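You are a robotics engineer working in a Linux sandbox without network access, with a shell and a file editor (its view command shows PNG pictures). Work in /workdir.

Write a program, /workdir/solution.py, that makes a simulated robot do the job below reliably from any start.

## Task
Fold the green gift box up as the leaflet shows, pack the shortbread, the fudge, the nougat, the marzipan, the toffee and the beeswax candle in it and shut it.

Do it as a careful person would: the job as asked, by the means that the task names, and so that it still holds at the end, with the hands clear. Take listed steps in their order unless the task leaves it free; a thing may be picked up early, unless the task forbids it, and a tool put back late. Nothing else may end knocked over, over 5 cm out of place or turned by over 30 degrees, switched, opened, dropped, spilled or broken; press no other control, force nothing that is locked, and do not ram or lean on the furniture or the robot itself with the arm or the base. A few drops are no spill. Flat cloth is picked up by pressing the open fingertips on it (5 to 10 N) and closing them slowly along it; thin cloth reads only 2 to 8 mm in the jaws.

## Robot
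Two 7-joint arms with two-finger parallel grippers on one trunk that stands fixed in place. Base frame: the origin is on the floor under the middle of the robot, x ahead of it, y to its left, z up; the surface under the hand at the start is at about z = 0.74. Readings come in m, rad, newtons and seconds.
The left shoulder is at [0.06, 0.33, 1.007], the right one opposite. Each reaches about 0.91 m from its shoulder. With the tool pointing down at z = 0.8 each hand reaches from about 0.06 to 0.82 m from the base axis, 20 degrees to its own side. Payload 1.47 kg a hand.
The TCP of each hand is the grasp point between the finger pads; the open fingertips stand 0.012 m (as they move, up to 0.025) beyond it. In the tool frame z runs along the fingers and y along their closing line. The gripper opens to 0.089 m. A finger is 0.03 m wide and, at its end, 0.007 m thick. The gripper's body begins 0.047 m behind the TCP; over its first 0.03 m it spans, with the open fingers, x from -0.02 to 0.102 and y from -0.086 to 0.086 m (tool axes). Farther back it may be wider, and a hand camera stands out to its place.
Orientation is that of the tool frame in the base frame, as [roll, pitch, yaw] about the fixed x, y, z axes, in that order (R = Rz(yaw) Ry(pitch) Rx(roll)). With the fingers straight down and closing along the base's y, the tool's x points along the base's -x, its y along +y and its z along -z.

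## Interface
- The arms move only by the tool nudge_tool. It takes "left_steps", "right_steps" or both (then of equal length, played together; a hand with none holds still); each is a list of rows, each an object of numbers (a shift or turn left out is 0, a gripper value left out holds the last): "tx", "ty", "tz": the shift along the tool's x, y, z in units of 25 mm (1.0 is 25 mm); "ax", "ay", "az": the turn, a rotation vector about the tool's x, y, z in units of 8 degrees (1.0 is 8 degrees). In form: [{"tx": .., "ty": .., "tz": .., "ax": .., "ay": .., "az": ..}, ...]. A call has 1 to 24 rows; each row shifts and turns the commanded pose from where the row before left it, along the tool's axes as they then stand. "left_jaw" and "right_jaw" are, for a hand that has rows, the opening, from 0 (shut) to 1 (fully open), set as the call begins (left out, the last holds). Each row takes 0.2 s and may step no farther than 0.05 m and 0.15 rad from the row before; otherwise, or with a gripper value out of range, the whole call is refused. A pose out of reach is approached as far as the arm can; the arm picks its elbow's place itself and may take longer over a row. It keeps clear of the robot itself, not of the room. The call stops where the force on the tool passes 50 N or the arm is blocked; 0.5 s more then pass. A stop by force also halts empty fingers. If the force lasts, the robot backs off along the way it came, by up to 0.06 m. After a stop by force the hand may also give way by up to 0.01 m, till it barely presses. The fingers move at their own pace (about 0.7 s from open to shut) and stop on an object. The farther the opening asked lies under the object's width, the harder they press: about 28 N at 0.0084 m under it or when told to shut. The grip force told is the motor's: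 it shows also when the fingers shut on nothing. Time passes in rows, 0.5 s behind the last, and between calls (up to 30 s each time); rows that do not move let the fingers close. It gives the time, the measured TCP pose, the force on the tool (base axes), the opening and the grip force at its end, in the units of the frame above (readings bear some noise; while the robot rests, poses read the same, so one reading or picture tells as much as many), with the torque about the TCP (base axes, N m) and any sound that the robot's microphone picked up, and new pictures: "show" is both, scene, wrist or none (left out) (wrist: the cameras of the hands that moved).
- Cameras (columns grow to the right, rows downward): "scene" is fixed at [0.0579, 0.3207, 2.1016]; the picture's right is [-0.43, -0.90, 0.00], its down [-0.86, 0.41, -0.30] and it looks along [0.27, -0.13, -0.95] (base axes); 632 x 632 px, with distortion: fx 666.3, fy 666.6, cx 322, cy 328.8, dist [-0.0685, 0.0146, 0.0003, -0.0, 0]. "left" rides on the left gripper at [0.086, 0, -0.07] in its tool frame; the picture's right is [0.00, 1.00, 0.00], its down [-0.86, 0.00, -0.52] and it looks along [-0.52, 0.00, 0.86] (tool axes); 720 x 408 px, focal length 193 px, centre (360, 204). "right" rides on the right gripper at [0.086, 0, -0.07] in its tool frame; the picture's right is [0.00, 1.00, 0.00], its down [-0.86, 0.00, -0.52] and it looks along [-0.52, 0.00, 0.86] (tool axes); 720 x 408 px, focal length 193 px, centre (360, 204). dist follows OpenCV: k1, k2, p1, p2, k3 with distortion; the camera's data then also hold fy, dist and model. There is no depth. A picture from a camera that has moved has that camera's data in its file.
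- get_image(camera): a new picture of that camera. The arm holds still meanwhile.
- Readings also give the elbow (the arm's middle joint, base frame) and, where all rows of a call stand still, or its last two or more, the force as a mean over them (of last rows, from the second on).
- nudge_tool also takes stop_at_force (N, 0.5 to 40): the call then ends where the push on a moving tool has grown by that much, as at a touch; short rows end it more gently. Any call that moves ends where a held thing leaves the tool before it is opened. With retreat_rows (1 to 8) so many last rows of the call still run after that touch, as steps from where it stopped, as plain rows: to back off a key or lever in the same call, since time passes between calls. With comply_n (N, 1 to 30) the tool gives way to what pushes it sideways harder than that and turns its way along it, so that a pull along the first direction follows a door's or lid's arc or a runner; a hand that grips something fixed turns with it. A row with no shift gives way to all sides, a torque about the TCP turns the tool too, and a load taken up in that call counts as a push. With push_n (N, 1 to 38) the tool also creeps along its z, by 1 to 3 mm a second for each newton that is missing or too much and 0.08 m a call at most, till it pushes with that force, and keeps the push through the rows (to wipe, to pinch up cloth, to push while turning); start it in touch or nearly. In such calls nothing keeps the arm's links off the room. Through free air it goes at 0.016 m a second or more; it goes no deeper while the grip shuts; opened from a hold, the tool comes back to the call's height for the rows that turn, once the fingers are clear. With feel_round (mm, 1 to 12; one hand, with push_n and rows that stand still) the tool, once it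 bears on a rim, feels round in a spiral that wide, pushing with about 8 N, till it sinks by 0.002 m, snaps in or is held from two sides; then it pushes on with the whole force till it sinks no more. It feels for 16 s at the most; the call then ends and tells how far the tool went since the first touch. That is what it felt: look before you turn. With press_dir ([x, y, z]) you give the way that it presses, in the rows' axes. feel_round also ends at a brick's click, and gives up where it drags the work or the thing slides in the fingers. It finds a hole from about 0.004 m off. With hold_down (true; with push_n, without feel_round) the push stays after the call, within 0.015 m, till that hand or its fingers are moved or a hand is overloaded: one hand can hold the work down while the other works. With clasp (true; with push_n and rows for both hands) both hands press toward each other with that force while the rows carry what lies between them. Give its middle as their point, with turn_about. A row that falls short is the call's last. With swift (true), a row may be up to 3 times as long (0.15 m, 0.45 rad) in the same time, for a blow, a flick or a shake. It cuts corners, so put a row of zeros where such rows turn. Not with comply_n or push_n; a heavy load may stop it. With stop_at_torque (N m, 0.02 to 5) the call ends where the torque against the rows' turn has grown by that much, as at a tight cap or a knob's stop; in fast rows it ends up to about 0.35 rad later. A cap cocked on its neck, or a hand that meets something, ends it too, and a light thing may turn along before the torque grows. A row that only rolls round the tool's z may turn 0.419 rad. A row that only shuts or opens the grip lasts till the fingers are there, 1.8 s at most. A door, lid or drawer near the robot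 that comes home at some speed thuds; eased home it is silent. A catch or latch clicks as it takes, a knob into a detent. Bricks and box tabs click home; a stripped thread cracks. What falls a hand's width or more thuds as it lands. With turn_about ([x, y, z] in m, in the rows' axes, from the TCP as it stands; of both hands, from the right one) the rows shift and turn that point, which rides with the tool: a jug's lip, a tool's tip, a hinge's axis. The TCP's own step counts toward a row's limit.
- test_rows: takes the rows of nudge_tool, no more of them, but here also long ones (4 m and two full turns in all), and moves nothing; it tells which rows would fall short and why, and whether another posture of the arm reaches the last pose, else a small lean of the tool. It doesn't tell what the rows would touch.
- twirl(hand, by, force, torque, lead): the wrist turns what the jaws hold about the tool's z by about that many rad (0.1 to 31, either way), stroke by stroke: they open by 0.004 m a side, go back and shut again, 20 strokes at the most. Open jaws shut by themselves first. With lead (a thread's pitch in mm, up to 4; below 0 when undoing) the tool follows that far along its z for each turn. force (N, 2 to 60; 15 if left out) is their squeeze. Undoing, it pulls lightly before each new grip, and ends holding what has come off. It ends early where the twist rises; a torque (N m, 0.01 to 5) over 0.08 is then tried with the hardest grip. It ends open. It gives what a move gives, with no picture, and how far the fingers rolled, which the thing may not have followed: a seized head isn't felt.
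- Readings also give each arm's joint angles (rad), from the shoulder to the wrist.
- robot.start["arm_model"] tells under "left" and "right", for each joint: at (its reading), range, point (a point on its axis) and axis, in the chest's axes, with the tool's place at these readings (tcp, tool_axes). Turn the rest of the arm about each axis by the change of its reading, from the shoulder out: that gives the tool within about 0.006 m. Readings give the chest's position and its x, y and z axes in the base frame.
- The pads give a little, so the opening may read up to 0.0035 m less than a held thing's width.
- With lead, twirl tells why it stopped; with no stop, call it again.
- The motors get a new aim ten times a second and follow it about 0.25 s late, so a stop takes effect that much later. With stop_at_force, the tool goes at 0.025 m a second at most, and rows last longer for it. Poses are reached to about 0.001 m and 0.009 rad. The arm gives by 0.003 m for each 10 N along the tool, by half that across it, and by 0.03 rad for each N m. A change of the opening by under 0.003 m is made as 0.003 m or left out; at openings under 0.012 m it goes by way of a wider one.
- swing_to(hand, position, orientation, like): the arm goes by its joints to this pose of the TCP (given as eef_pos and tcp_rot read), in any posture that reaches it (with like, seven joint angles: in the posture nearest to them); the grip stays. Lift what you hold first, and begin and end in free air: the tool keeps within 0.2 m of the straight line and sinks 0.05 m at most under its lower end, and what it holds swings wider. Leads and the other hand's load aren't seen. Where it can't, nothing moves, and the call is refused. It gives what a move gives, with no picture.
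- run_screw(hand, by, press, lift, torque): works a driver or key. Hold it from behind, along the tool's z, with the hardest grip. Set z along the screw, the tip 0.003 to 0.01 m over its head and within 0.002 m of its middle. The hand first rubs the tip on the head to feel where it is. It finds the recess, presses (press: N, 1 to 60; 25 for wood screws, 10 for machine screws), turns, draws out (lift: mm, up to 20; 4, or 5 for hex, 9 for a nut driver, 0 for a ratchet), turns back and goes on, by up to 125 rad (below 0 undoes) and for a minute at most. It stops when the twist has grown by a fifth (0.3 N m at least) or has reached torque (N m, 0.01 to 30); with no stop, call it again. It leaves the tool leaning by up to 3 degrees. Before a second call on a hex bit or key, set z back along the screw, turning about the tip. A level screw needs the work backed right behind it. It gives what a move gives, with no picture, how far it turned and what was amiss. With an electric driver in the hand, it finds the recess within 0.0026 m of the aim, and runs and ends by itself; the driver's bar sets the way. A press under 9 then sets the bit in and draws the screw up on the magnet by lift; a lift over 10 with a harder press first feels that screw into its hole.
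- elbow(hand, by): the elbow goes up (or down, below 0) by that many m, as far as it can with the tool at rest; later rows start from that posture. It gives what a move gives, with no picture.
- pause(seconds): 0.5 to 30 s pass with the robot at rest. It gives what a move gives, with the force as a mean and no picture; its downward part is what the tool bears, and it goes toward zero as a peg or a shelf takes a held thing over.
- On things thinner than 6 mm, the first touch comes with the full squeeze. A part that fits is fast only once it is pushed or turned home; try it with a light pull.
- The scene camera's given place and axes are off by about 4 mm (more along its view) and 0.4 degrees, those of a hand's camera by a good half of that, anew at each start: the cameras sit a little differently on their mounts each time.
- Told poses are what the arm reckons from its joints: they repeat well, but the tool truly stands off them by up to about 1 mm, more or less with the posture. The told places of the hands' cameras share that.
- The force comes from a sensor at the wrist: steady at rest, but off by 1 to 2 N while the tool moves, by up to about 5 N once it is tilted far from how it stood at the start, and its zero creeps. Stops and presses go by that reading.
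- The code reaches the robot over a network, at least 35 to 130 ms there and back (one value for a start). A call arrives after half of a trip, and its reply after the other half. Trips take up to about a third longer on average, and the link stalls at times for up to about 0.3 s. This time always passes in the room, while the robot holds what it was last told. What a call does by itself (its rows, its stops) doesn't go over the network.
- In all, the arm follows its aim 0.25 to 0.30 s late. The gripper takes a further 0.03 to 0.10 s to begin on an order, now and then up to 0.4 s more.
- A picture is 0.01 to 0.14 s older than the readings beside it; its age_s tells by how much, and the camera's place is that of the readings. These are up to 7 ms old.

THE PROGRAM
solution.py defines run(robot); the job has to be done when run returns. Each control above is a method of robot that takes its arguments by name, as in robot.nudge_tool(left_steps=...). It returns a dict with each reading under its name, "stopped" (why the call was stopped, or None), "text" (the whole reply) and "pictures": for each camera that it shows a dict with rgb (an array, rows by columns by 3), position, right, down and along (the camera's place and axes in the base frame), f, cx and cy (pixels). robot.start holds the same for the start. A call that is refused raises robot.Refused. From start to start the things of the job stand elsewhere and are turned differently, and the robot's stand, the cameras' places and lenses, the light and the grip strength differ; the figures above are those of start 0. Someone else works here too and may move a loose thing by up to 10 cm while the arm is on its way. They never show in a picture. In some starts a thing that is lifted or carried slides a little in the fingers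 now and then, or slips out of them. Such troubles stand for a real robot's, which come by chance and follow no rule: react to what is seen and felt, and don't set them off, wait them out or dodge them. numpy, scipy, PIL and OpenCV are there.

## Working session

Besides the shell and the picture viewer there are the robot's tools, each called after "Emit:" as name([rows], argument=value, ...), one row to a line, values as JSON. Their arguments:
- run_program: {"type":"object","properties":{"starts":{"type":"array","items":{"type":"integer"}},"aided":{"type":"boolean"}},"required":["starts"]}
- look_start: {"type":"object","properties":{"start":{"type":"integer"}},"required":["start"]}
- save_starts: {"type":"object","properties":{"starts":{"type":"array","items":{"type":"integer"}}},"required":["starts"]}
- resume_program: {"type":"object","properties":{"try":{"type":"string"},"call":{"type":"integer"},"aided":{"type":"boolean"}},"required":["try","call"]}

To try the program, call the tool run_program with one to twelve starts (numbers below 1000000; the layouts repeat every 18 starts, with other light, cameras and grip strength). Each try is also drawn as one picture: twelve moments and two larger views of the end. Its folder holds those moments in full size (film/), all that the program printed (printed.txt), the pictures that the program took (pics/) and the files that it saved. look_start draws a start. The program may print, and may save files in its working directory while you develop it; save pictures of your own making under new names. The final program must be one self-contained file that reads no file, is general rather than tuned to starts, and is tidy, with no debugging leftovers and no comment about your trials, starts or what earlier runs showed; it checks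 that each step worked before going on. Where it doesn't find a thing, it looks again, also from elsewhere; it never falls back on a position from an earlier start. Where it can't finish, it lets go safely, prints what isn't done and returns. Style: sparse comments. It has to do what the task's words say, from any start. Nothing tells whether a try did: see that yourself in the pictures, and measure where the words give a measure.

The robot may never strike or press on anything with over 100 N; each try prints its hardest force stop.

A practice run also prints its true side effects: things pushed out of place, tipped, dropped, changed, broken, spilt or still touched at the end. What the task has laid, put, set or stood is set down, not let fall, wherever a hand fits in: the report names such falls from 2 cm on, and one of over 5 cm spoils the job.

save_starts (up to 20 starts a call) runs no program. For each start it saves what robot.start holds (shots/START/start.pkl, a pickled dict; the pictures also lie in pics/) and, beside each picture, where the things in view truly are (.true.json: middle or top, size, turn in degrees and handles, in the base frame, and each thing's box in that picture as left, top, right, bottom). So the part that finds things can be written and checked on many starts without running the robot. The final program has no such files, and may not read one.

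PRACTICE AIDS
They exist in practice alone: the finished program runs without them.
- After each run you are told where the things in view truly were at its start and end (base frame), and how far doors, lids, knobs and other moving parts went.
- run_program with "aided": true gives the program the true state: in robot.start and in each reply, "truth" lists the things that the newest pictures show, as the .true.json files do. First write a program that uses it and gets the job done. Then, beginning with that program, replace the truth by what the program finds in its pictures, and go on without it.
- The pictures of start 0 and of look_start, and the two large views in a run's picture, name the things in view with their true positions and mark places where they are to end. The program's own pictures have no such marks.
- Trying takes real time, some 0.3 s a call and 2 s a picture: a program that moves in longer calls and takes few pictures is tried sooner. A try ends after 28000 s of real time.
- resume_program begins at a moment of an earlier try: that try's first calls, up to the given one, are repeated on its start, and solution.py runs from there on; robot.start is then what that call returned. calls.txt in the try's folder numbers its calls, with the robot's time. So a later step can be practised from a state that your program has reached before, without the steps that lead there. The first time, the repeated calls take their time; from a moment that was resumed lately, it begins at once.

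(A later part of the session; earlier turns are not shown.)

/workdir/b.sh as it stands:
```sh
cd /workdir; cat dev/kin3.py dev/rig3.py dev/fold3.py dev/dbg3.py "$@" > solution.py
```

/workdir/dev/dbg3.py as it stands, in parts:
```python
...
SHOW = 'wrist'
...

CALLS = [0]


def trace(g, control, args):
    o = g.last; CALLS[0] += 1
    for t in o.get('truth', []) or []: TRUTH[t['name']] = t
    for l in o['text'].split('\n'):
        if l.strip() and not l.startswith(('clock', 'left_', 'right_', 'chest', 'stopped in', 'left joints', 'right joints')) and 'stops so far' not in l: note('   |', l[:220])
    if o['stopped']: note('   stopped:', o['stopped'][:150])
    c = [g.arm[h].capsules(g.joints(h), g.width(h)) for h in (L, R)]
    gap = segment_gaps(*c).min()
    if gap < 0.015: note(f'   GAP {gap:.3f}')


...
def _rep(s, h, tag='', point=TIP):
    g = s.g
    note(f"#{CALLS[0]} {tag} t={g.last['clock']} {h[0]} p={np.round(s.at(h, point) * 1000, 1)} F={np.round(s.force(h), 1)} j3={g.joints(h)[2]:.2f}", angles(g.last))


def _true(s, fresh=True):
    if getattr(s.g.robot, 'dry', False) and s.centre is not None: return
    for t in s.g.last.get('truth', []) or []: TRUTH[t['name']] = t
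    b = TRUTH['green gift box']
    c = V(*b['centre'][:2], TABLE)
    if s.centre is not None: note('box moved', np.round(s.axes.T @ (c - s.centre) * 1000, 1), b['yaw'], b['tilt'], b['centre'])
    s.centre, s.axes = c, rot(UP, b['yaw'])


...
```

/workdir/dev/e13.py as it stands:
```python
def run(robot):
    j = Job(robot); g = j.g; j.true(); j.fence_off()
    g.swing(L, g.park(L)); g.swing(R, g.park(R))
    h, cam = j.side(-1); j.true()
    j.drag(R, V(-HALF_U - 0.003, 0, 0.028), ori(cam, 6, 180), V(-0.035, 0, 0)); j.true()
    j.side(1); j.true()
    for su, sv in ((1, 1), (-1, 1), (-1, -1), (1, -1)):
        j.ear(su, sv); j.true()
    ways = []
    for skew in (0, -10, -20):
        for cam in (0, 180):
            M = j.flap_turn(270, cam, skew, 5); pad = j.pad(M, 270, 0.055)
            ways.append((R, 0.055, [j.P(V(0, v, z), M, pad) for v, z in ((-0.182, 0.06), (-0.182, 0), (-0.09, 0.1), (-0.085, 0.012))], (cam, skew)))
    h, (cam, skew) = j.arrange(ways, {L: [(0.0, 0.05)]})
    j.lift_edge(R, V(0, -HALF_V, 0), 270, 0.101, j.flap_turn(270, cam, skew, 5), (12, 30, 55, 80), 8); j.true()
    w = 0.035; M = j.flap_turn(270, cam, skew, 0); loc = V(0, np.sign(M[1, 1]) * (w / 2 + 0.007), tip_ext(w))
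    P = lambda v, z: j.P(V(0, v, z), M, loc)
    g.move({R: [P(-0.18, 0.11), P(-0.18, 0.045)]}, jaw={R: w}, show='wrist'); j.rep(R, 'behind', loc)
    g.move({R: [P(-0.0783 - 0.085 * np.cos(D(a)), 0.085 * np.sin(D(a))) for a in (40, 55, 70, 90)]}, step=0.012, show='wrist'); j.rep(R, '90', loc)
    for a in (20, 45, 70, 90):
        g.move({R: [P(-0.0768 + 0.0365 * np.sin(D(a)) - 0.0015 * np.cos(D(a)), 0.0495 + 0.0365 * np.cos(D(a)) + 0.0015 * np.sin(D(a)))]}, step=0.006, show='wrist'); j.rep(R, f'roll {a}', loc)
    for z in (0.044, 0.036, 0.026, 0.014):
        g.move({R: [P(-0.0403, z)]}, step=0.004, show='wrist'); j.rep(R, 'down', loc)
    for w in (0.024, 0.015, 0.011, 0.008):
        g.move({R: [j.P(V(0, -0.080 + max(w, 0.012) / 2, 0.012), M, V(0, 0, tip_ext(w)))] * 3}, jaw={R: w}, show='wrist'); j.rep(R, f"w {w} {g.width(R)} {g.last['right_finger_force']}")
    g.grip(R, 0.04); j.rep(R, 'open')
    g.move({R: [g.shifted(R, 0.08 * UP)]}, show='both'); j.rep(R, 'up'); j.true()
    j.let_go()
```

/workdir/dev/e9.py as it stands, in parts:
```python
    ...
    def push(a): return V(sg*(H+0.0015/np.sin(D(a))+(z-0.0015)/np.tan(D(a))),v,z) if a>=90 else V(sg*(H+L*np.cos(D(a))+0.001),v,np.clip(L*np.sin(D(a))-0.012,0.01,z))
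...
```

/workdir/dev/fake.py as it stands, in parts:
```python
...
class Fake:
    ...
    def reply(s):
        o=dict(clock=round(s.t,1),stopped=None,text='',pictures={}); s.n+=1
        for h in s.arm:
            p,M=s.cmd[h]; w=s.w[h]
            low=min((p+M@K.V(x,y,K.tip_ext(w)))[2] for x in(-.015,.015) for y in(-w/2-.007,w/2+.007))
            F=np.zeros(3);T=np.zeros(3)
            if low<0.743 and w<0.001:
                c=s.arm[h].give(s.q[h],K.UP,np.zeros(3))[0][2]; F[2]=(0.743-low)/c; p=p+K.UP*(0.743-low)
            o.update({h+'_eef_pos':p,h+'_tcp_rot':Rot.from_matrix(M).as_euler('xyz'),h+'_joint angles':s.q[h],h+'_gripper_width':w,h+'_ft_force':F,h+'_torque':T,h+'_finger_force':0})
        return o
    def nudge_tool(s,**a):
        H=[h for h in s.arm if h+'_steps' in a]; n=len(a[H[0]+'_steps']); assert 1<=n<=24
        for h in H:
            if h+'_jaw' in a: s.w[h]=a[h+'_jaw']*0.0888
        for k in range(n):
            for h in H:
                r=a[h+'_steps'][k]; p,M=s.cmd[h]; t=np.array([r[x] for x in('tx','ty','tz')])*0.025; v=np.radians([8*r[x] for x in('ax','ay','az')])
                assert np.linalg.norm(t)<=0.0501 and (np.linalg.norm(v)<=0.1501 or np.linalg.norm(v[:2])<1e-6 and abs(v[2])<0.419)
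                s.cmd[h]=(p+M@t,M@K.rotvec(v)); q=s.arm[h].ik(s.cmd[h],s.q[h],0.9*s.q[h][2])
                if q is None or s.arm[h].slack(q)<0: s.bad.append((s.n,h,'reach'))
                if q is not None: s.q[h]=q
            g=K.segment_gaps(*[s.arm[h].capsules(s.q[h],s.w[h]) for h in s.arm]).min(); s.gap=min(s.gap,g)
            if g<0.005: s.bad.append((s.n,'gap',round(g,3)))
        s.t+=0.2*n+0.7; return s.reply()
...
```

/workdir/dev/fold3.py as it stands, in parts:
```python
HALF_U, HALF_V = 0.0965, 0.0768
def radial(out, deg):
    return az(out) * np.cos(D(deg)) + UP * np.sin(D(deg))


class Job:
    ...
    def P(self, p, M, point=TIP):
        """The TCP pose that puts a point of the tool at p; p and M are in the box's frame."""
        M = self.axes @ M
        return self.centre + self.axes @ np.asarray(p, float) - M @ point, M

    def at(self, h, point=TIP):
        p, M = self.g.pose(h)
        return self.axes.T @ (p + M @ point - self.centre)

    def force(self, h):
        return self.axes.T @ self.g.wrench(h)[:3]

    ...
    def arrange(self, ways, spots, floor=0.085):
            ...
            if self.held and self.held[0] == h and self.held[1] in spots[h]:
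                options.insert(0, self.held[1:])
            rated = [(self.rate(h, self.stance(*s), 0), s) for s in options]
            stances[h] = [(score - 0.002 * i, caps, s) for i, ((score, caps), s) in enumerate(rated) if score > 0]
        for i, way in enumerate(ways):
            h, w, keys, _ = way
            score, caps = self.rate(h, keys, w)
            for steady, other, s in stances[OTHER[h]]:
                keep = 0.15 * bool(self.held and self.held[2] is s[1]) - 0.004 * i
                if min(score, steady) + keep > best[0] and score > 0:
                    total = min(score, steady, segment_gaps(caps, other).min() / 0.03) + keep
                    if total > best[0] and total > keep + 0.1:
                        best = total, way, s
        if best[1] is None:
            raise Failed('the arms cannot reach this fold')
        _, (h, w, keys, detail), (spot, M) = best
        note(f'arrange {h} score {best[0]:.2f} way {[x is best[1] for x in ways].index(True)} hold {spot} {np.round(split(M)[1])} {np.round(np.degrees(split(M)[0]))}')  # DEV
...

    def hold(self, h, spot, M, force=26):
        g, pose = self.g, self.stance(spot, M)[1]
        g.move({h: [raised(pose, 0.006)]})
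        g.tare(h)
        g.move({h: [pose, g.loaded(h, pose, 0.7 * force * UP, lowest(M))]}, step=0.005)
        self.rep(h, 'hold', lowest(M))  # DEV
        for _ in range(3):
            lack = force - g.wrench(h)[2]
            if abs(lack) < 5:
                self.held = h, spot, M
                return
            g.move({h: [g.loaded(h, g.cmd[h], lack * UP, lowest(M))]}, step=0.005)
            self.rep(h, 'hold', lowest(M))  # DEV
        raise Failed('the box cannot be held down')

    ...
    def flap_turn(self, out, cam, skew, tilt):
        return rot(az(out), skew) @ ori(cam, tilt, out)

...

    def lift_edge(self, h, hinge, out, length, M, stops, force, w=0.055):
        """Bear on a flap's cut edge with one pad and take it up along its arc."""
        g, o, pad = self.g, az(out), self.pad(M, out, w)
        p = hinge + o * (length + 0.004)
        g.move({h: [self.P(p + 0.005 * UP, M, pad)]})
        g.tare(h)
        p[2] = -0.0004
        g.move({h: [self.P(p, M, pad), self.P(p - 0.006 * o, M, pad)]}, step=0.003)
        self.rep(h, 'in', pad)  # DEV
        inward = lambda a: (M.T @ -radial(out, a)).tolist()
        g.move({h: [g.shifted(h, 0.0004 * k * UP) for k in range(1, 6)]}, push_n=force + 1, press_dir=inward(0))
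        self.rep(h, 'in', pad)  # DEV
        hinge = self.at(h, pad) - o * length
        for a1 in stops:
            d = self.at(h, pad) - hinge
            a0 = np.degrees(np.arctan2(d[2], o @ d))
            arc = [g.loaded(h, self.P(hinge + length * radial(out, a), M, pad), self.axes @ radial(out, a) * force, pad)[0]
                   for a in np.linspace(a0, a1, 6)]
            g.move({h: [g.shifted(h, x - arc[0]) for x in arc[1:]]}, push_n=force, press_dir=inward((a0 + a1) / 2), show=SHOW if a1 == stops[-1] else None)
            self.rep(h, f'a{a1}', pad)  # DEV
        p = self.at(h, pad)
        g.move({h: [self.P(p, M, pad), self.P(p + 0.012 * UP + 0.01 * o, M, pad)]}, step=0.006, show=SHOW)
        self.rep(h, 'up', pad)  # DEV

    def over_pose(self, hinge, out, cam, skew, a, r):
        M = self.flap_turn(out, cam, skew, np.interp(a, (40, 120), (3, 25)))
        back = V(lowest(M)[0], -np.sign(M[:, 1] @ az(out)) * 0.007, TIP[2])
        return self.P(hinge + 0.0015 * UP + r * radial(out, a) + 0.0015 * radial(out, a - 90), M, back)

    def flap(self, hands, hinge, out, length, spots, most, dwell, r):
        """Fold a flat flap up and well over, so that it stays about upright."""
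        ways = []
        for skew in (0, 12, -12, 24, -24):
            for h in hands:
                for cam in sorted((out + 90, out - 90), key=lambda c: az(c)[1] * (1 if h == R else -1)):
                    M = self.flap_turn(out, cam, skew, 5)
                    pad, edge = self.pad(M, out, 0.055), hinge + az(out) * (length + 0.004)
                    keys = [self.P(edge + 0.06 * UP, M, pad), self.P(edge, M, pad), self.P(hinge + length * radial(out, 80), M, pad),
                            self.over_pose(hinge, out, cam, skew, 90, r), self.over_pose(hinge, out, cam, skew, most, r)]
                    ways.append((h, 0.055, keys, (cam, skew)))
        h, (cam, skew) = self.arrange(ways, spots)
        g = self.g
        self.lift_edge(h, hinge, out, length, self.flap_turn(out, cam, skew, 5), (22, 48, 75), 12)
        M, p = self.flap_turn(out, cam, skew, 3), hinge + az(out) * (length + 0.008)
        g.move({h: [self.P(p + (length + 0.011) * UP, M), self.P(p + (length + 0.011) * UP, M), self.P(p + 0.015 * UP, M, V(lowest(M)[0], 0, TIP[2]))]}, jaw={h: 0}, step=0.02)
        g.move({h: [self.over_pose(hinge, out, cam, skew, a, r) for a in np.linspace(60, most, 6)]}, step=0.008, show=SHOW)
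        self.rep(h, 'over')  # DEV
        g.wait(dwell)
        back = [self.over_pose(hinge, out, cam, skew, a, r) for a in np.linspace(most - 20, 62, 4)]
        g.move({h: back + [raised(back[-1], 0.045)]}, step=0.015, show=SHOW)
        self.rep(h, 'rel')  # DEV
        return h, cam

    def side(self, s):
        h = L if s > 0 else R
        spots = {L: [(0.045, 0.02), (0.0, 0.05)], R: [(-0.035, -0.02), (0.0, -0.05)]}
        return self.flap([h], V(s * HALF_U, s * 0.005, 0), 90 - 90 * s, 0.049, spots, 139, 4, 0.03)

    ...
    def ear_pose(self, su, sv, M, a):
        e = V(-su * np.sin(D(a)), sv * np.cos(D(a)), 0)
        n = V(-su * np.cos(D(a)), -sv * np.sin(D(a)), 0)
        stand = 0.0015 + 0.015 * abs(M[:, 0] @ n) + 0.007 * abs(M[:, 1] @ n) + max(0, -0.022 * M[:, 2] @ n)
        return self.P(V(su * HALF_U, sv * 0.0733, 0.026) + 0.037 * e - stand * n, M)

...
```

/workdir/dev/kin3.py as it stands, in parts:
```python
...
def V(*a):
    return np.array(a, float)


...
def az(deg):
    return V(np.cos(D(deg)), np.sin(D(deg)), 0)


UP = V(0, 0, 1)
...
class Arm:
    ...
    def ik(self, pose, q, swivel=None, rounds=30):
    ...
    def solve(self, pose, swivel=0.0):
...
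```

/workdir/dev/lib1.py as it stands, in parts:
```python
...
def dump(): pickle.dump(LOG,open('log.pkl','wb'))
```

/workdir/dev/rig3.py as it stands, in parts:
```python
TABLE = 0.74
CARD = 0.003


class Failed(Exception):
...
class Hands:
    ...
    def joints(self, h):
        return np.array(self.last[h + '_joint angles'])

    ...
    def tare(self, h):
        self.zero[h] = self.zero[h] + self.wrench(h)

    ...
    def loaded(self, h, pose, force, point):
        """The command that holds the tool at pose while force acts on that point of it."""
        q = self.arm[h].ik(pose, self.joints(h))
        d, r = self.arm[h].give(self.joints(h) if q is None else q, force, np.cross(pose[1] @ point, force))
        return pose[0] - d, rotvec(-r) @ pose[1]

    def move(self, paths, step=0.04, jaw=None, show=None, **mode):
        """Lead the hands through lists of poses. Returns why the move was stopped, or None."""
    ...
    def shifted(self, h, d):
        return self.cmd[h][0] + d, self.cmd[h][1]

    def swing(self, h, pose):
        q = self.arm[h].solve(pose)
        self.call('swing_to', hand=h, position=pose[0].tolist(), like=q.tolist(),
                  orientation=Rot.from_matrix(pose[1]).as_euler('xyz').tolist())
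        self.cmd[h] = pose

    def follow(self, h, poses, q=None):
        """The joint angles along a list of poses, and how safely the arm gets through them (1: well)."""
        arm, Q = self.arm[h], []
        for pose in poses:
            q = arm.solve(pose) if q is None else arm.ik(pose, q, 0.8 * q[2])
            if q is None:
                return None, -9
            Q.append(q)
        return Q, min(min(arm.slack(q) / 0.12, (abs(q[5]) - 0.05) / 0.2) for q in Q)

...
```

```bash
cd /workdir; cut -c1-190 runs/018_start3/log.txt | head -75; head -20 runs/018_start5/log.txt | cut -c1-190
```

```text
arrange right score 0.97 way 1 hold (0.045, 0.02) 90.0 [-20.  14.   0.]
travel left score 4.26 via 0
travel right score 2.64 via 0
#6 hold t=19.1 l p=[44.8 19.7  1.1] F=[ 1.8 -1.3 12.9] j3=0.57 
#7 hold t=20.1 l p=[44.7 19.7  0.9] F=[ 3.1 -1.2 23.2] j3=0.57 
#9 in t=22.5 r p=[-144.2   -4.8    0.3] F=[-3.3 -0.5  2.5] j3=0.20 
#10 in t=24.1 r p=[-143.3   -4.8    0.1] F=[-12.3  -0.5   0.2] j3=0.21 
#11 a22 t=25.8 r p=[-140.2   -5.5   14. ] F=[-11.8   1.5  -1.6] j3=0.22 ls=17
#12 a48 t=27.4 r p=[-127.    -5.8   34.6] F=[-11.1   0.1   4.1] j3=0.23 ls=46
#13 a75 t=29.0 r p=[-104.6   -6.1   45.9] F=[-5.8 -0.4  7.2] j3=0.23 ls=80
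#14 up t=30.5 r p=[-115.2   -5.8   58.2] F=[-0.8 -0.2 -0.6] j3=0.24 ls=38
#16 over t=35.5 r p=[-82.8  -4.4  21.6] F=[-4.5 -0.8  2.6] j3=-0.02 ls=130
#18 rel t=42.1 r p=[-119.4   -5.5   70.8] F=[-0.8 -0.  -0.7] j3=0.24 ls=75
travel right score 2.38 via 0
#22 pinch t=47.6 r p=[-99.7  -0.1  27.9] F=[0.1 0.3 0.2] j3=0.22 ls=84
arrange left score 0.97 way 8 hold (0.0, -0.05) -90.0 [25. -0.  0.]
travel right score 0.87 via 0
travel left score 2.72 via 0
#30 hold t=61.5 r p=[ -0.3 -49.6   2.4] F=[ 0.3 -0.1 16.6] j3=0.09 ls=75
#31 hold t=62.5 r p=[ -0.3 -49.5   2.3] F=[-0.1  0.5 26. ] j3=0.09 ls=75
#33 in t=65.0 l p=[143.7   5.    0.6] F=[ 1.5 -0.3  1.5] j3=0.59 ls=75
#34 in t=66.6 l p=[140.4   6.6   4.7] F=[10.5 -0.3 -0.5] j3=0.60 rs=5 ls=75
#35 a22 t=68.2 l p=[133.1   8.1  20.1] F=[10.1  2.1 -0.4] j3=0.62 rs=24 ls=74
#36 a48 t=69.9 l p=[118.1   7.9  38.6] F=[9.2 0.7 5.3] j3=0.66 rs=53 ls=74
#37 a75 t=71.5 l p=[101.6   7.4  46.7] F=[ 6.6  0.7 10.4] j3=0.70 rs=75 ls=74
#38 up t=73.1 l p=[112.3   7.9  59.3] F=[ 0.4 -0.1 -0.2] j3=0.68 rs=35 ls=74
#40 over t=78.2 l p=[84.1 -9.3 28.8] F=[2.9 1.3 3.9] j3=0.56 rs=118 ls=74
#42 rel t=85.0 l p=[119.   -8.7  77.9] F=[ 0.3  0.3 -0.3] j3=0.60 rs=67 ls=74
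arrange left score 1.15 way 0 hold (0.0, -0.05) -90.0 [25. -0.  0.]
travel left score 3.12 via 0
#44 ear t=90.7 l p=[62.  51.7 26.1] F=[-0.4  0.7  0.1] j3=0.55 rbe=140 rs=65 ls=74
#45 rel t=92.7 l p=[ 72.9 107.5  75.8] F=[-0.1  0.3 -0.1] j3=0.49 rbe=70 ls=74 rs=64
arrange left score 1.11 way 11 hold (0.0, -0.05) -90.0 [25. -0.  0.]
travel left score 2.96 via 0
   stopped: stopped in row 5 (left hand): the force on the tool passed its limit at 72 N (the readings are from after the stop); the commanded pose is now the mea
#47 ear t=97.8 l p=[-131.6   98.6   48. ] F=[-2.   0.5  5.7] j3=0.77 lbe=-1 ls=70 rs=64
#48 rel t=101.0 l p=[-76.6 110.4  76.6] F=[ 0.1  0.2 -0.2] j3=0.72 ls=75 lbe=1
arrange right score 1.00 way 0 hold (0.0, 0.05) 90.0 [-25.   0.   0.]
travel left score 2.31 via 0
travel right score 2.19 via 0
#54 hold t=111.0 l p=[-1.1 50.2  2.4] F=[-0.4  0.8 16.6] j3=0.53 lbe=1 ls=75 rbe=70 rs=64
#55 hold t=111.8 l p=[-1.1 50.2  2.3] F=[ 0.  0. 26.] j3=0.53 lbe=1 ls=75 rbe=70 rs=64
#56 ear t=116.3 r p=[-62.5 -51.9  25.4] F=[-2.  -0.5 -0.2] j3=0.05 ls=100 lbe=1 rbe=70
#57 rel t=119.1 r p=[ -73.8 -107.    75.1] F=[-0.1 -0.1  0.1] j3=0.04 lbe=1 lfe=1 ls=75 rbe=70
arrange right score 1.15 way 0 hold (0.0, 0.05) 90.0 [-25.   0.   0.]
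travel right score 2.63 via 0
#59 ear t=125.0 r p=[ 62.1 -51.6  25.4] F=[ 0.1 -0.   0.1] j3=-0.05 lbe=1 ls=75 rs=64 iw=1
#60 rel t=127.2 r p=[  72.9 -106.7   75.9] F=[0.  0.1 0. ] j3=-0.08 lbe=1 ls=75 iw=1 rbe=70
arrange right score 0.97 way 0 hold (0.0, 0.05) 150.0 [-27.  19.   0.]
travel left score 3.01 via 0
travel right score 2.82 via 0
#65 hold t=137.5 l p=[-0.6 51.6 -0.1] F=[1.6 1.5 8.3] j3=0.52 lbe=1 iw=1 ls=75 lfe=1
#66 hold t=138.5 l p=[-0.8 51.8 -1.5] F=[ 2.8  0.6 21.6] j3=0.51 lbe=1 iw=1 ls=75 lfe=1
#68 in t=140.9 r p=[   1.  -178.8    2.7] F=[-1.7 -5.5  9. ] j3=0.07 lbe=1 lfe=1 ls=75
#69 in t=142.6 r p=[   1.4 -170.4    3. ] F=[ 0.3 -2.1  4.1] j3=0.08 lbe=1 lfe=1 ls=75
#70 a12 t=144.2 r p=[  -1.3 -153.3   19.7] F=[-0.1  0.  -0.1] j3=0.09 lbe=1 lfe=1 ls=75
#71 a30 t=145.8 r p=[  -1.7 -126.4   42.7] F=[-0.1  0.1  0.1] j3=0.10 lbe=1 lfe=1 ls=75
#72 a55 t=147.4 r p=[ -2.  -91.7  54.7] F=[-0.2  0.1  0.1] j3=0.11 lbe=1 ls=75 lfe=1
#73 a80 t=149.1 r p=[ -2.8 -65.5  43.8] F=[-0.2  0.1  0.2] j3=0.12 lbe=1 ls=75 lfe=1
#74 up t=150.5 r p=[ -2.6 -76.   56. ] F=[-0.1  0.2  0. ] j3=0.12 lbe=1 ls=75 lfe=1
#75 behind t=152.5 r p=[   0.8 -180.3   45.4] F=[-0.2 -0.1  0.6] j3=0.03 lbe=1 ls=75 lfe=1
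#76 90 t=155.5 r p=[  0.4 -78.4  85. ] F=[-0.2 -0.2  0.1] j3=0.10 lbe=1 ls=75 lfe=1
#77 roll 20 t=156.7 r p=[  0.5 -66.1  84.1] F=[-0.1 -0.1  0.1] j3=0.11 lbe=1 ls=75 lfe=1
#78 roll 45 t=158.1 r p=[  0.7 -51.9  76.1] F=[-0.2  0.   0.1] j3=0.12 lbe=1 ls=75 lfe=1
#79 roll 70 t=159.3 r p=[  0.8 -43.   64.3] F=[-0.3  0.   0.2] j3=0.12 lbe=1 ls=75 lfe=1
#80 roll 90 t=160.6 r p=[  0.6 -40.2  51.4] F=[-0.3  0.   0.3] j3=0.12 lbe=1 ls=75 lfe=1
#81 down t=161.6 r p=[  0.8 -40.8  44.4] F=[-0.2 -0.1  0.2] j3=0.12 lbe=1 ls=75 lfe=1
#82 down t=162.6 r p=[  0.9 -40.4  36.3] F=[-0.1  0.1  0.3] j3=0.12 lbe=1 ls=75 lfe=1
#83 down t=163.9 r p=[  0.5 -40.6  26.4] F=[-0.2  0.1  0.5] j3=0.12 lbe=1 ls=75 lfe=1
#84 down t=165.1 r p=[  1.  -41.2  14.6] F=[-0.2  0.1  0.4] j3=0.11 lbe=1 ls=75 lfe=1
#85 w 0.024 0.024 0.1 t=166.3 r p=[  1.3 -68.3  13. ] F=[-0.2  0.   0.3] j3=0.11 lbe=1 ls=75 lfe=1
#86 w 0.015 0.0154 0.0 t=167.6 r p=[  0.8 -72.9  13.1] F=[-0.2  0.3  0.3] j3=0.11 lbe=1 lfe=1 ls=75
#87 w 0.011 0.0112 0.2 t=168.8 r p=[  0.6 -74.3  13.5] F=[-0.3  0.   0.4] j3=0.11 lbe=1 lfe=1 ls=75
#88 w 0.008 0.008 0.1 t=170.0 r p=[  0.2 -74.5  13.7] F=[-0.3 -0.1  0.3] j3=0.11 lbe=1 lfe=1 ls=75
#89 open t=171.7 r p=[  0.8 -73.8  13.8] F=[-0.4 -0.1  0.3] j3=0.11 lbe=1 lfe=1 ls=75
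arrange right score 0.99 way 0 hold (0.045, 0.02) 150.0 [-20.  14.   0.]
travel left score 2.35 via 0
travel right score 2.93 via 0
#6 hold t=19.6 l p=[44.3 20.3  0.8] F=[ 2.4 -2.4 12.4] j3=0.38 
#7 hold t=20.6 l p=[44.3 20.3  0.6] F=[ 2.4 -2.5 25.1] j3=0.39 
#9 in t=23.0 r p=[-143.8   -4.7   -0. ] F=[-1.8 -0.4  1.8] j3=0.23 
#10 in t=24.6 r p=[-142.6   -4.6   -0.2] F=[-12.6  -2.6   3.7] j3=0.24 
#11 a22 t=26.2 r p=[-141.    -4.6   10.7] F=[-11.9  -1.   -1.1] j3=0.24 ls=13
#12 a48 t=27.8 r p=[-116.5   -5.9   30.9] F=[ 0.  -0.1  0. ] j3=0.23 ls=3
#13 a75 t=29.4 r p=[-92.7  -5.5  13.1] F=[0.  0.1 0.1] j3=0.22 ls=3
#14 up t=30.8 r p=[-102.4   -5.8   24.8] F=[-0.2  0.   0.2] j3=0.22 ls=3
#16 over t=36.0 r p=[-80.9  -5.1  19.3] F=[-0.1  0.  -0.4] j3=0.01 ls=3
#18 rel t=42.6 r p=[-118.7   -5.    71.2] F=[ 0.   0.1 -0.2] j3=0.24 ls=3
travel right score 2.79 via 0
#22 pinch t=48.0 r p=[-99.2   0.4  27.8] F=[ 0.   0.4 -0.1] j3=0.23 ls=3
arrange left score 0.98 way 4 hold (0.0, -0.05) -90.0 [ 20. -14.   0.]
travel right score 2.64 via 0
travel left score 1.55 via 0
#29 hold t=59.4 r p=[  0.3 -49.8   0.7] F=[ 0.1 -0.3 17. ] j3=0.42 ls=3
#30 hold t=60.4 r p=[  0.3 -49.9   0.6] F=[ 2.   0.6 24.1] j3=0.42 ls=3
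```

```bash
cd /workdir && python - <<'E'
import re
s=open('dev/fold3.py').read()
a=s.index("    def lift_edge"); b=s.index("    def over_pose")
s=s[:a]+'''    def lift_edge(self, h, hinge, out, length, M, force, w=0.055):
        """Bear on a flap's cut edge with one pad and take it up along its arc. Returns where its crease was felt."""
        g, o, pad = self.g, az(out), self.pad(M, out, w)
        inward = lambda a: (M.T @ -radial(out, a)).tolist()
        bears = lambda a: self.force(h) @ radial(out, a) > 0.45 * force
        for attempt in range(4):
            p = hinge + o * (length + 0.004)
            g.move({h: [self.P(p + 0.005 * UP, M, pad)]})
            g.tare(h)
            p[2] = -0.0006
            g.move({h: [self.P(p, M, pad), self.P(p - 0.007 * o, M, pad)]}, step=0.003)
            self.rep(h, 'in', pad)  # DEV
            g.move({h: [g.shifted(h, 0.0004 * k * UP) for k in range(1, 6)]}, push_n=force + 1, press_dir=inward(0))
            self.rep(h, 'in', pad)  # DEV
            felt = hinge + o * (o @ (self.at(h, pad) - hinge) - length)
            for a1 in (12, 25, 44):
                d = self.at(h, pad) - felt
                a0 = np.degrees(np.arctan2(d[2], o @ d))
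                arc = [g.loaded(h, self.P(felt + length * radial(out, a), M, pad), self.axes @ radial(out, a) * force, pad)[0]
                       for a in np.linspace(a0, a1, 6)]
                g.move({h: [g.shifted(h, x - arc[0]) for x in arc[1:]]}, push_n=force, press_dir=inward((a0 + a1) / 2))
                self.rep(h, f'a{a1}', pad)  # DEV
                if not bears(a1):
                    break
            else:
                p = self.at(h, pad)
                end = p + o * (o @ (felt - p) + 0.12 * length) + 0.002 * UP
                g.move({h: [self.P(p + 0.3 * (end - p) + 0.002 * UP, M, pad), self.P(end, M, pad)]}, step=0.007, show=SHOW)
                self.rep(h, 'push', pad)  # DEV
                g.move({h: [self.P(end + 0.3 * length * o, M, pad), self.P(V(*end[:2], length + 0.012) + 0.5 * length * o, M, pad)]}, step=0.015)
                return felt + 0.002 * o
            p = V(*self.at(h, pad)[:2], 0.03)
            g.move({h: [self.P(p, M, pad), self.P(hinge + o * (length + 0.004) + 0.03 * UP, M, pad)]}, show=SHOW)
            self.rep(h, 'slipped', pad)  # DEV
        raise Failed('a flap does not come up')

'''+s[b:]
s=s.replace("self.lift_edge(h, hinge, out, length, self.flap_turn(out, cam, skew, 5), (22, 48, 75), 12)","hinge = self.lift_edge(h, hinge, out, length, self.flap_turn(out, cam, skew, 5), 15)")
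s=s.replace("force=26)","force=31)").replace("0.7 * force * UP","force * UP")
s=s.replace("spots, 139, 4, 0.03","spots, 145, 4, 0.03")
s=s.replace("- 0.004 * i","- 0.01 * i")
s=s.replace("""        return self.P(V(su * HALF_U, sv * 0.0733, 0.026) + 0.037 * e - stand * n, M)""","""        slant = np.interp(a, (-25, 0, 60), (0.012, 0.006, 0))
        return self.P(V(su * (HALF_U + slant), sv * 0.0733, 0.026) + 0.037 * e - stand * n, M)""")
open('dev/fold3.py','w').write(s)
s=open('dev/dbg3.py').read()
s=s.replace("getattr(s.g.robot, 'dry', False) and","getattr(s.g.robot, 'dry', False) is True and")
s=s.replace("    c = [g.arm","    HIST.append((control, {k: v for k, v in args.items() if 'steps' not in k}, [h for h in (L, R) if h + '_steps' in args], {k: v for k, v in o.items() if k not in ('pictures', 'text')})); pickle.dump(HIST, open('hist.pkl', 'wb'))\n    c = [g.arm").replace("CALLS = [0]","CALLS = [0]\nHIST = []")
s=s.replace("j3={g.joints(h)[2]:.2f}","")
open('dev/dbg3.py','w').write(s)
s=open('dev/rig3.py').read()
s=s.replace("q = arm.solve(pose) if q is None else arm.ik(pose, q, 0.8 * q[2])","q = arm.solve(pose, SWIVEL[h]) if q is None else arm.ik(pose, q, 0.8 * q[2] + 0.2 * SWIVEL[h])").replace("CARD = 0.003","CARD = 0.003\nSWIVEL = {L: 0.55, R: 0.12}").replace("q = self.arm[h].solve(pose)","q = self.arm[h].solve(pose, SWIVEL[h])")
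open('dev/rig3.py','w').write(s)
s=open('dev/e13.py').read()
s=s.replace(", (12, 30, 55, 80), 8)",", 9)")
open('dev/e13.py','w').write(s)
s=open('dev/fake.py').read()
s=s.replace("0.9*s.q[h][2]","0.9*s.q[h][2]+0.1*(0.55 if h=='left' else 0.12)")
s=s.replace("            o.update({h","            F=F+s.push.get(h,0)\n            o.update({h").replace("        for k in range(n):\n","        s.push={H[0]:-s.cmd[H[0]][1]@np.array(a['press_dir'])*a['push_n']} if 'press_dir' in a else {}\n        for k in range(n):\n").replace("s.t=0;","s.t=0; s.push={};")
open('dev/fake.py','w').write(s)
E
sh b.sh dev/e13.py && export OMP_NUM_THREADS=1 && python dev/fake.py 3 7 5 1 13; grep arrange /tmp/dry/{3,7}/log.txt
```

```text
3 ok t=179 cpu=2 gap=0.017 R0.96 L0.96 L1.15 L1.05 R1.00 R1.15 R0.97 tr=12/0/0.86 []
7 ok t=181 cpu=3 gap=0.031 R0.95 L0.91 L1.15 L1.05 R1.00 R1.15 R0.97 tr=12/0/1.3 []
5 ok t=181 cpu=3 gap=0.016 R0.97 L0.96 L1.15 L1.15 R1.00 L0.31 R0.98 tr=13/0/0.38 []
1 ok t=177 cpu=2 gap=0.017 R0.96 L0.96 L1.15 L1.15 R1.00 R1.15 R0.97 tr=12/0/0.84 []
13 ok t=176 cpu=2 gap=0.027 R0.99 L0.96 L1.15 L1.05 R1.00 R0.79 R0.97 tr=12/0/1.62 []
/tmp/dry/3/log.txt:arrange right score 0.96 way 1 hold (0.045, 0.02) 90.0 [-20.  14.   0.]
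/tmp/dry/3/log.txt:arrange left score 0.96 way 0 hold (0.0, -0.05) -90.0 [33. -0.  0.]
/tmp/dry/3/log.txt:arrange left score 1.15 way 0 hold (0.0, -0.05) -90.0 [33. -0.  0.]
/tmp/dry/3/log.txt:arrange left score 1.05 way 10 hold (0.0, -0.05) -90.0 [33. -0.  0.]
/tmp/dry/3/log.txt:arrange right score 1.00 way 0 hold (0.0, 0.05) 90.0 [-25.   0.   0.]
/tmp/dry/3/log.txt:arrange right score 1.15 way 0 hold (0.0, 0.05) 90.0 [-25.   0.   0.]
/tmp/dry/3/log.txt:arrange right score 0.97 way 0 hold (0.0, 0.05) 150.0 [-27.  19.   0.]
/tmp/dry/7/log.txt:arrange right score 0.95 way 5 hold (0.045, 0.02) 90.0 [-20.  14.   0.]
/tmp/dry/7/log.txt:arrange left score 0.91 way 4 hold (0.0, -0.05) -150.0 [27. 19. -0.]
/tmp/dry/7/log.txt:arrange left score 1.15 way 0 hold (0.0, -0.05) -150.0 [27. 19. -0.]
/tmp/dry/7/log.txt:arrange left score 1.05 way 10 hold (0.0, -0.05) -150.0 [27. 19. -0.]
/tmp/dry/7/log.txt:arrange right score 1.00 way 0 hold (0.0, 0.05) 90.0 [-25.   0.   0.]
/tmp/dry/7/log.txt:arrange right score 1.15 way 0 hold (0.0, 0.05) 90.0 [-25.   0.   0.]
/tmp/dry/7/log.txt:arrange right score 0.97 way 0 hold (0.0, 0.05) 150.0 [-27.  19.   0.]
```

Emit:
run_program(starts=[3,7,5], aided=true)

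```text
start 3: the program crashed; ended at 66 s after 30 calls; force stops 0; side effects: none; picture: runs/019_start3/film.png
truly, at the start (base frame, m): green gift box middle [0.421, 0.12, 0.741], turned 6.0 degrees; shortbread middle [0.309, -0.157, 0.75], turned 174.0 degrees; green gift box inside top [0.421, 0.122, 0.743], turned 6.0 degrees; fudge middle [0.313, -0.075, 0.75], turned -84.0 degrees; nougat middle [0.259, -0.07, 0.75], turned -96.0 degrees; marzipan middle [0.376, -0.163, 0.749], turned 100.0 degrees; toffee middle [0.414, -0.238, 0.749], turned -97.0 degrees; beeswax candle middle [0.287, -0.229, 0.75], turned 101.0 degrees; orange flat plug middle [0.403, -0.343, 0.745], turned -95.0 degrees; brushroll leaflet middle [0.652, -0.2, 0.873], turned 85.0 degrees; orange round plug middle [0.4, -0.389, 0.746], turned -95.0 degrees; orange charging lead middle [0.303, -0.358, 0.742]; green gift box left side middle [0.301, 0.108, 0.741], turned to -0.0 degrees (shut 90.0, open 0.0); green gift box front wall middle [0.431, 0.02, 0.741], turned to -0.0 degrees (shut 90.0, open 0.0); green gift box left front ear middle [0.311, 0.006, 0.741], turned to -0.0 degrees (shut 90.0, open 0.0); green gift box inner wall middle [0.437, -0.034, 0.741], turned to -0.0 degrees (shut 90.0, open 0.0)
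truly, at the end (base frame, m): green gift box middle [0.388, 0.117, 0.742], turned 6.0 degrees; shortbread middle [0.309, -0.157, 0.75], turned 174.0 degrees; green gift box inside top [0.388, 0.118, 0.743], turned 6.0 degrees; fudge middle [0.303, -0.078, 0.75], turned -75.0 degrees; nougat middle [0.259, -0.07, 0.75], turned -96.0 degrees; marzipan middle [0.376, -0.163, 0.749], turned 100.0 degrees; toffee middle [0.414, -0.238, 0.749], turned -97.0 degrees; beeswax candle middle [0.287, -0.229, 0.75], turned 101.0 degrees; green gift box right side middle [0.508, 0.129, 0.742], turned to 0.0 degrees (shut 90.0, open 0.0); green gift box right back ear middle [0.497, 0.229, 0.742], turned to 0.0 degrees (shut 90.0, open 0.0); green gift box back wall middle [0.378, 0.217, 0.742], turned to -0.1 degrees (shut 90.0, open 0.0); green gift box right front ear middle [0.518, 0.027, 0.742], turned to 0.3 degrees (shut 90.0, open 0.0); green gift box front wall middle [0.398, 0.016, 0.742], turned to 0.1 degrees (shut 90.0, open 0.0); green gift box wall top middle [0.401, -0.011, 0.742], turned to 0.0 degrees (shut 90.0, open 0.0); green gift box left side middle [0.288, 0.106, 0.765], turned to 80.4 degrees (shut 90.0, open 0.0); green gift box inner wall middle [0.404, -0.038, 0.742], turned to 0.0 degrees (shut 90.0, open 0.0)
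truly, parts that move: green gift box left side turns from 90 (shut) to 0 (open) degrees: -0 at the start, -0 to 140 on the way, 80.4 at the end; green gift box front wall turns from 90 (shut) to 0 (open) degrees: -0 at the start, -0 to 0.1 on the way, 0.1 at the end; green gift box left front ear turns from 90 (shut) to 0 (open) degrees: -0 at the start, -11.4 to -0 on the way, -0.6 at the end; green gift box inner wall turns from 90 (shut) to 0 (open) degrees: -0 at the start, -0 to -0 on the way, 0 at the end; green gift box lid flap turns from 90 (shut) to 0 (open) degrees: 0 at the start, 0 to 0 on the way, 0 at the end; green gift box left lid wing turns from 90 (shut) to 0 (open) degrees: 0 at the start, 0 to 0 on the way, 0 at the end; green gift box lid turns from 90 (shut) to 0 (open) degrees: 0 at the start, 0 to 0 on the way, 0 at the end; green gift box right side turns from 90 (shut) to 0 (open) degrees: 0 at the start, 0 to 0 on the way, 0 at the end
Traceback (most recent call last):
  File "solution.py", line 619, in run
    j.side(1); j.true()
    ~~~~~~^^^
  File "solution.py", line 522, in side
    return self.flap([h], V(s * HALF_U, s * 0.005, 0), 90 - 90 * s, 0.049, spots, 145, 4, 0.03)
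           ~~~~~~~~~^^^^^^^^^^^^^^^^^^^^^^^^^^^^^^^^^^^^^^^^^^^^^^^^^^^^^^^^^^^^^^^^^^^^^^^^^^^
  File "solution.py", line 506, in flap
    h, (cam, skew) = self.arrange(ways, spots)
                     ~~~~~~~~~~~~^^^^^^^^^^^^^
  File "solution.py", line 422, in arrange
    g.reach(h, keys[0], w, floor)
    ~~~~~~~^^^^^^^^^^^^^^^^^^^^^^
  File "solution.py", line 343, in reach
    raise Failed(f'no free way for the {h} hand')
<run_path>.Failed: no free way for the left hand

start 7: the program crashed; ended at 45 s after 20 calls; force stops 1, the hardest at 60 N; side effects: none; picture: runs/019_start7/film.png
truly, at the start (base frame, m): green gift box middle [0.354, 0.166, 0.741], turned -2.0 degrees; shortbread middle [0.314, -0.097, 0.75], turned -147.0 degrees; green gift box inside top [0.354, 0.167, 0.743], turned -2.0 degrees; fudge middle [0.464, -0.114, 0.75], turned -67.0 degrees; nougat middle [0.28, -0.19, 0.75], turned -99.0 degrees; marzipan middle [0.386, -0.088, 0.749], turned 73.0 degrees; toffee middle [0.544, -0.119, 0.749], turned 79.0 degrees; beeswax candle middle [0.385, -0.18, 0.75], turned -57.0 degrees; green gift box right side middle [0.474, 0.162, 0.741], turned to 0.0 degrees (shut 90.0, open 0.0); green gift box right front ear middle [0.471, 0.06, 0.741], turned to -0.0 degrees (shut 90.0, open 0.0); green gift box front wall middle [0.351, 0.065, 0.741], turned to -0.0 degrees (shut 90.0, open 0.0); green gift box right back ear middle [0.477, 0.262, 0.741], turned to 0.0 degrees (shut 90.0, open 0.0); green gift box wall top middle [0.35, 0.038, 0.741], turned to -0.0 degrees (shut 90.0, open 0.0); orange flat plug middle [0.457, -0.288, 0.745], turned -86.0 degrees; green gift box back wall middle [0.356, 0.266, 0.741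], turned to -0.0 degrees (shut 90.0, open 0.0); orange charging lead middle [0.359, -0.317, 0.742]
truly, at the end (base frame, m): green gift box middle [0.404, 0.164, 0.742], turned -3.0 degrees; shortbread middle [0.314, -0.097, 0.75], turned -147.0 degrees; green gift box inside top [0.404, 0.165, 0.743], turned -3.0 degrees; fudge middle [0.464, -0.114, 0.75], turned -67.0 degrees; nougat middle [0.28, -0.19, 0.75], turned -99.0 degrees; marzipan middle [0.386, -0.088, 0.749], turned 73.0 degrees; toffee middle [0.544, -0.119, 0.749], turned 79.0 degrees; beeswax candle middle [0.385, -0.18, 0.75], turned -57.0 degrees; green gift box left side middle [0.287, 0.17, 0.753], turned to 28.8 degrees (shut 90.0, open 0.0); green gift box back wall middle [0.409, 0.264, 0.742], turned to 0.0 degrees (shut 90.0, open 0.0); green gift box left back ear middle [0.292, 0.27, 0.753], turned to -0.0 degrees (shut 90.0, open 0.0); green gift box left front ear middle [0.282, 0.067, 0.753], turned to -0.0 degrees (shut 90.0, open 0.0); green gift box right side middle [0.525, 0.158, 0.742], turned to 0.1 degrees (shut 90.0, open 0.0); green gift box front wall middle [0.399, 0.063, 0.742], turned to 0.1 degrees (shut 90.0, open 0.0); green gift box right back ear middle [0.53, 0.258, 0.742], turned to 0.1 degrees (shut 90.0, open 0.0); green gift box wall top middle [0.398, 0.036, 0.742], turned to -0.0 degrees (shut 90.0, open 0.0)
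truly, parts that move: green gift box right side turns from 90 (shut) to 0 (open) degrees: 0 at the start, 0 to 0.1 on the way, 0.1 at the end; green gift box right front ear turns from 90 (shut) to 0 (open) degrees: -0 at the start, -0 to -0 on the way, 0 at the end; green gift box front wall turns from 90 (shut) to 0 (open) degrees: -0 at the start, -0 to 0.1 on the way, 0.1 at the end; green gift box right back ear turns from 90 (shut) to 0 (open) degrees: 0 at the start, 0 to 0.1 on the way, 0.1 at the end; green gift box wall top turns from 90 (shut) to 0 (open) degrees: -0 at the start, -0 to -0 on the way, -0 at the end; green gift box back wall turns from 90 (shut) to 0 (open) degrees: -0 at the start, -0 to -0 on the way, 0 at the end; green gift box lid flap turns from 90 (shut) to 0 (open) degrees: 0 at the start, 0 to 0 on the way, 0 at the end; green gift box left lid wing turns from 90 (shut) to 0 (open) degrees: 0 at the start, 0 to 0 on the way, 0 at the end
Traceback (most recent call last):
  File "solution.py", line 618, in run
    j.drag(R, V(-HALF_U - 0.003, 0, 0.028), ori(cam, 6, 180), V(-0.035, 0, 0)); j.true()
    ~~~~~~^^^^^^^^^^^^^^^^^^^^^^^^^^^^^^^^^^^^^^^^^^^^^^^^^^^^^^^^^^^^^^^^^^^^
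  File "solution.py", line 528, in drag
    g.reach(h, self.P(p + 0.04 * UP, M), w)
    ~~~~~~~^^^^^^^^^^^^^^^^^^^^^^^^^^^^^^^^
  File "solution.py", line 343, in reach
    raise Failed(f'no free way for the {h} hand')
<run_path>.Failed: no free way for the right hand

start 5: the program crashed; ended at 101 s after 48 calls; force stops 0; side effects: none; picture: runs/019_start5/film.png
truly, at the start (base frame, m): green gift box middle [0.581, 0.22, 0.741], turned 29.0 degrees; shortbread middle [0.499, -0.187, 0.75], turned -46.0 degrees; green gift box inside top [0.58, 0.222, 0.743], turned 29.0 degrees; fudge middle [0.567, -0.1, 0.75], turned 175.0 degrees; nougat middle [0.707, -0.118, 0.75], turned 145.0 degrees; marzipan middle [0.494, -0.011, 0.749], turned -10.0 degrees; toffee middle [0.571, -0.041, 0.749], turned -109.0 degrees; beeswax candle middle [0.708, 0.018, 0.75], turned -120.0 degrees; orange charging lead middle [0.523, -0.258, 0.742]; orange flat plug middle [0.623, -0.238, 0.745], turned -92.0 degrees; orange round plug middle [0.622, -0.284, 0.746], turned -92.0 degrees; green gift box left back ear middle [0.427, 0.25, 0.741], turned to 0.0 degrees (shut 90.0, open 0.0); red flat plug middle [0.62, -0.338, 0.745], turned -92.0 degrees; green gift box left side middle [0.476, 0.162, 0.741], turned to -0.0 degrees (shut 90.0, open 0.0); red charging lead middle [0.52, -0.358, 0.742]; green gift box back wall middle [0.533, 0.309, 0.741], turned to -0.0 degrees (shut 90.0, open 0.0)
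truly, at the end (base frame, m): green gift box middle [0.55, 0.203, 0.742], turned 30.0 degrees; shortbread middle [0.499, -0.187, 0.75], turned -46.0 degrees; green gift box inside top [0.55, 0.205, 0.743], turned 30.0 degrees; fudge middle [0.567, -0.1, 0.75], turned 175.0 degrees; nougat middle [0.707, -0.118, 0.75], turned 145.0 degrees; marzipan middle [0.494, -0.011, 0.749], turned -10.0 degrees; toffee middle [0.571, -0.041, 0.749], turned -109.0 degrees; beeswax candle middle [0.708, 0.018, 0.75], turned -120.0 degrees; green gift box right back ear middle [0.602, 0.35, 0.749], turned to 0.0 degrees (shut 90.0, open 0.0); green gift box back wall middle [0.499, 0.29, 0.742], turned to 0.0 degrees (shut 90.0, open 0.0); green gift box right lid wing middle [0.545, 0.431, 0.742], turned to 0.0 degrees (shut 90.0, open 0.0); green gift box right side middle [0.653, 0.264, 0.749], turned to 18.5 degrees (shut 90.0, open 0.0); green gift box lid middle [0.451, 0.372, 0.742], turned to -0.0 degrees (shut 90.0, open 0.0); green gift box left back ear middle [0.412, 0.238, 0.765], turned to -1.0 degrees (shut 90.0, open 0.0); green gift box lid flap middle [0.405, 0.451, 0.741], turned to 0.0 degrees (shut 90.0, open 0.0); green gift box left side middle [0.463, 0.152, 0.765], turned to 78.1 degrees (shut 90.0, open 0.0)
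truly, parts that move: green gift box left back ear turns from 90 (shut) to 0 (open) degrees: 0 at the start, -3.6 to 0 on the way, -1 at the end; green gift box left side turns from 90 (shut) to 0 (open) degrees: -0 at the start, -0 to 136.2 on the way, 78.1 at the end; green gift box back wall turns from 90 (shut) to 0 (open) degrees: -0 at the start, -0 to -0 on the way, 0 at the end; green gift box lid flap turns from 90 (shut) to 0 (open) degrees: -0 at the start, -0 to -0 on the way, 0 at the end; green gift box left lid wing turns from 90 (shut) to 0 (open) degrees: 0 at the start, 0 to 0 on the way, 0 at the end; green gift box lid turns from 90 (shut) to 0 (open) degrees: -0 at the start, -0 to -0 on the way, -0 at the end; green gift box right lid wing turns from 90 (shut) to 0 (open) degrees: 0 at the start, 0 to 0 on the way, 0 at the end; green gift box right side turns from 90 (shut) to 0 (open) degrees: 0 at the start, 0 to 43.7 on the way, 18.5 at the end
Traceback (most recent call last):
  File "solution.py", line 621, in run
    j.ear(su, sv); j.true()
    ~~~~~^^^^^^^^
  File "solution.py", line 556, in ear
    h, M = self.arrange(ways, spots)
           ~~~~~~~~~~~~^^^^^^^^^^^^^
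  File "solution.py", line 422, in arrange
    g.reach(h, keys[0], w, floor)
    ~~~~~~~^^^^^^^^^^^^^^^^^^^^^^
  File "solution.py", line 343, in reach
    raise Failed(f'no free way for the {h} hand')
<run_path>.Failed: no free way for the left hand
```

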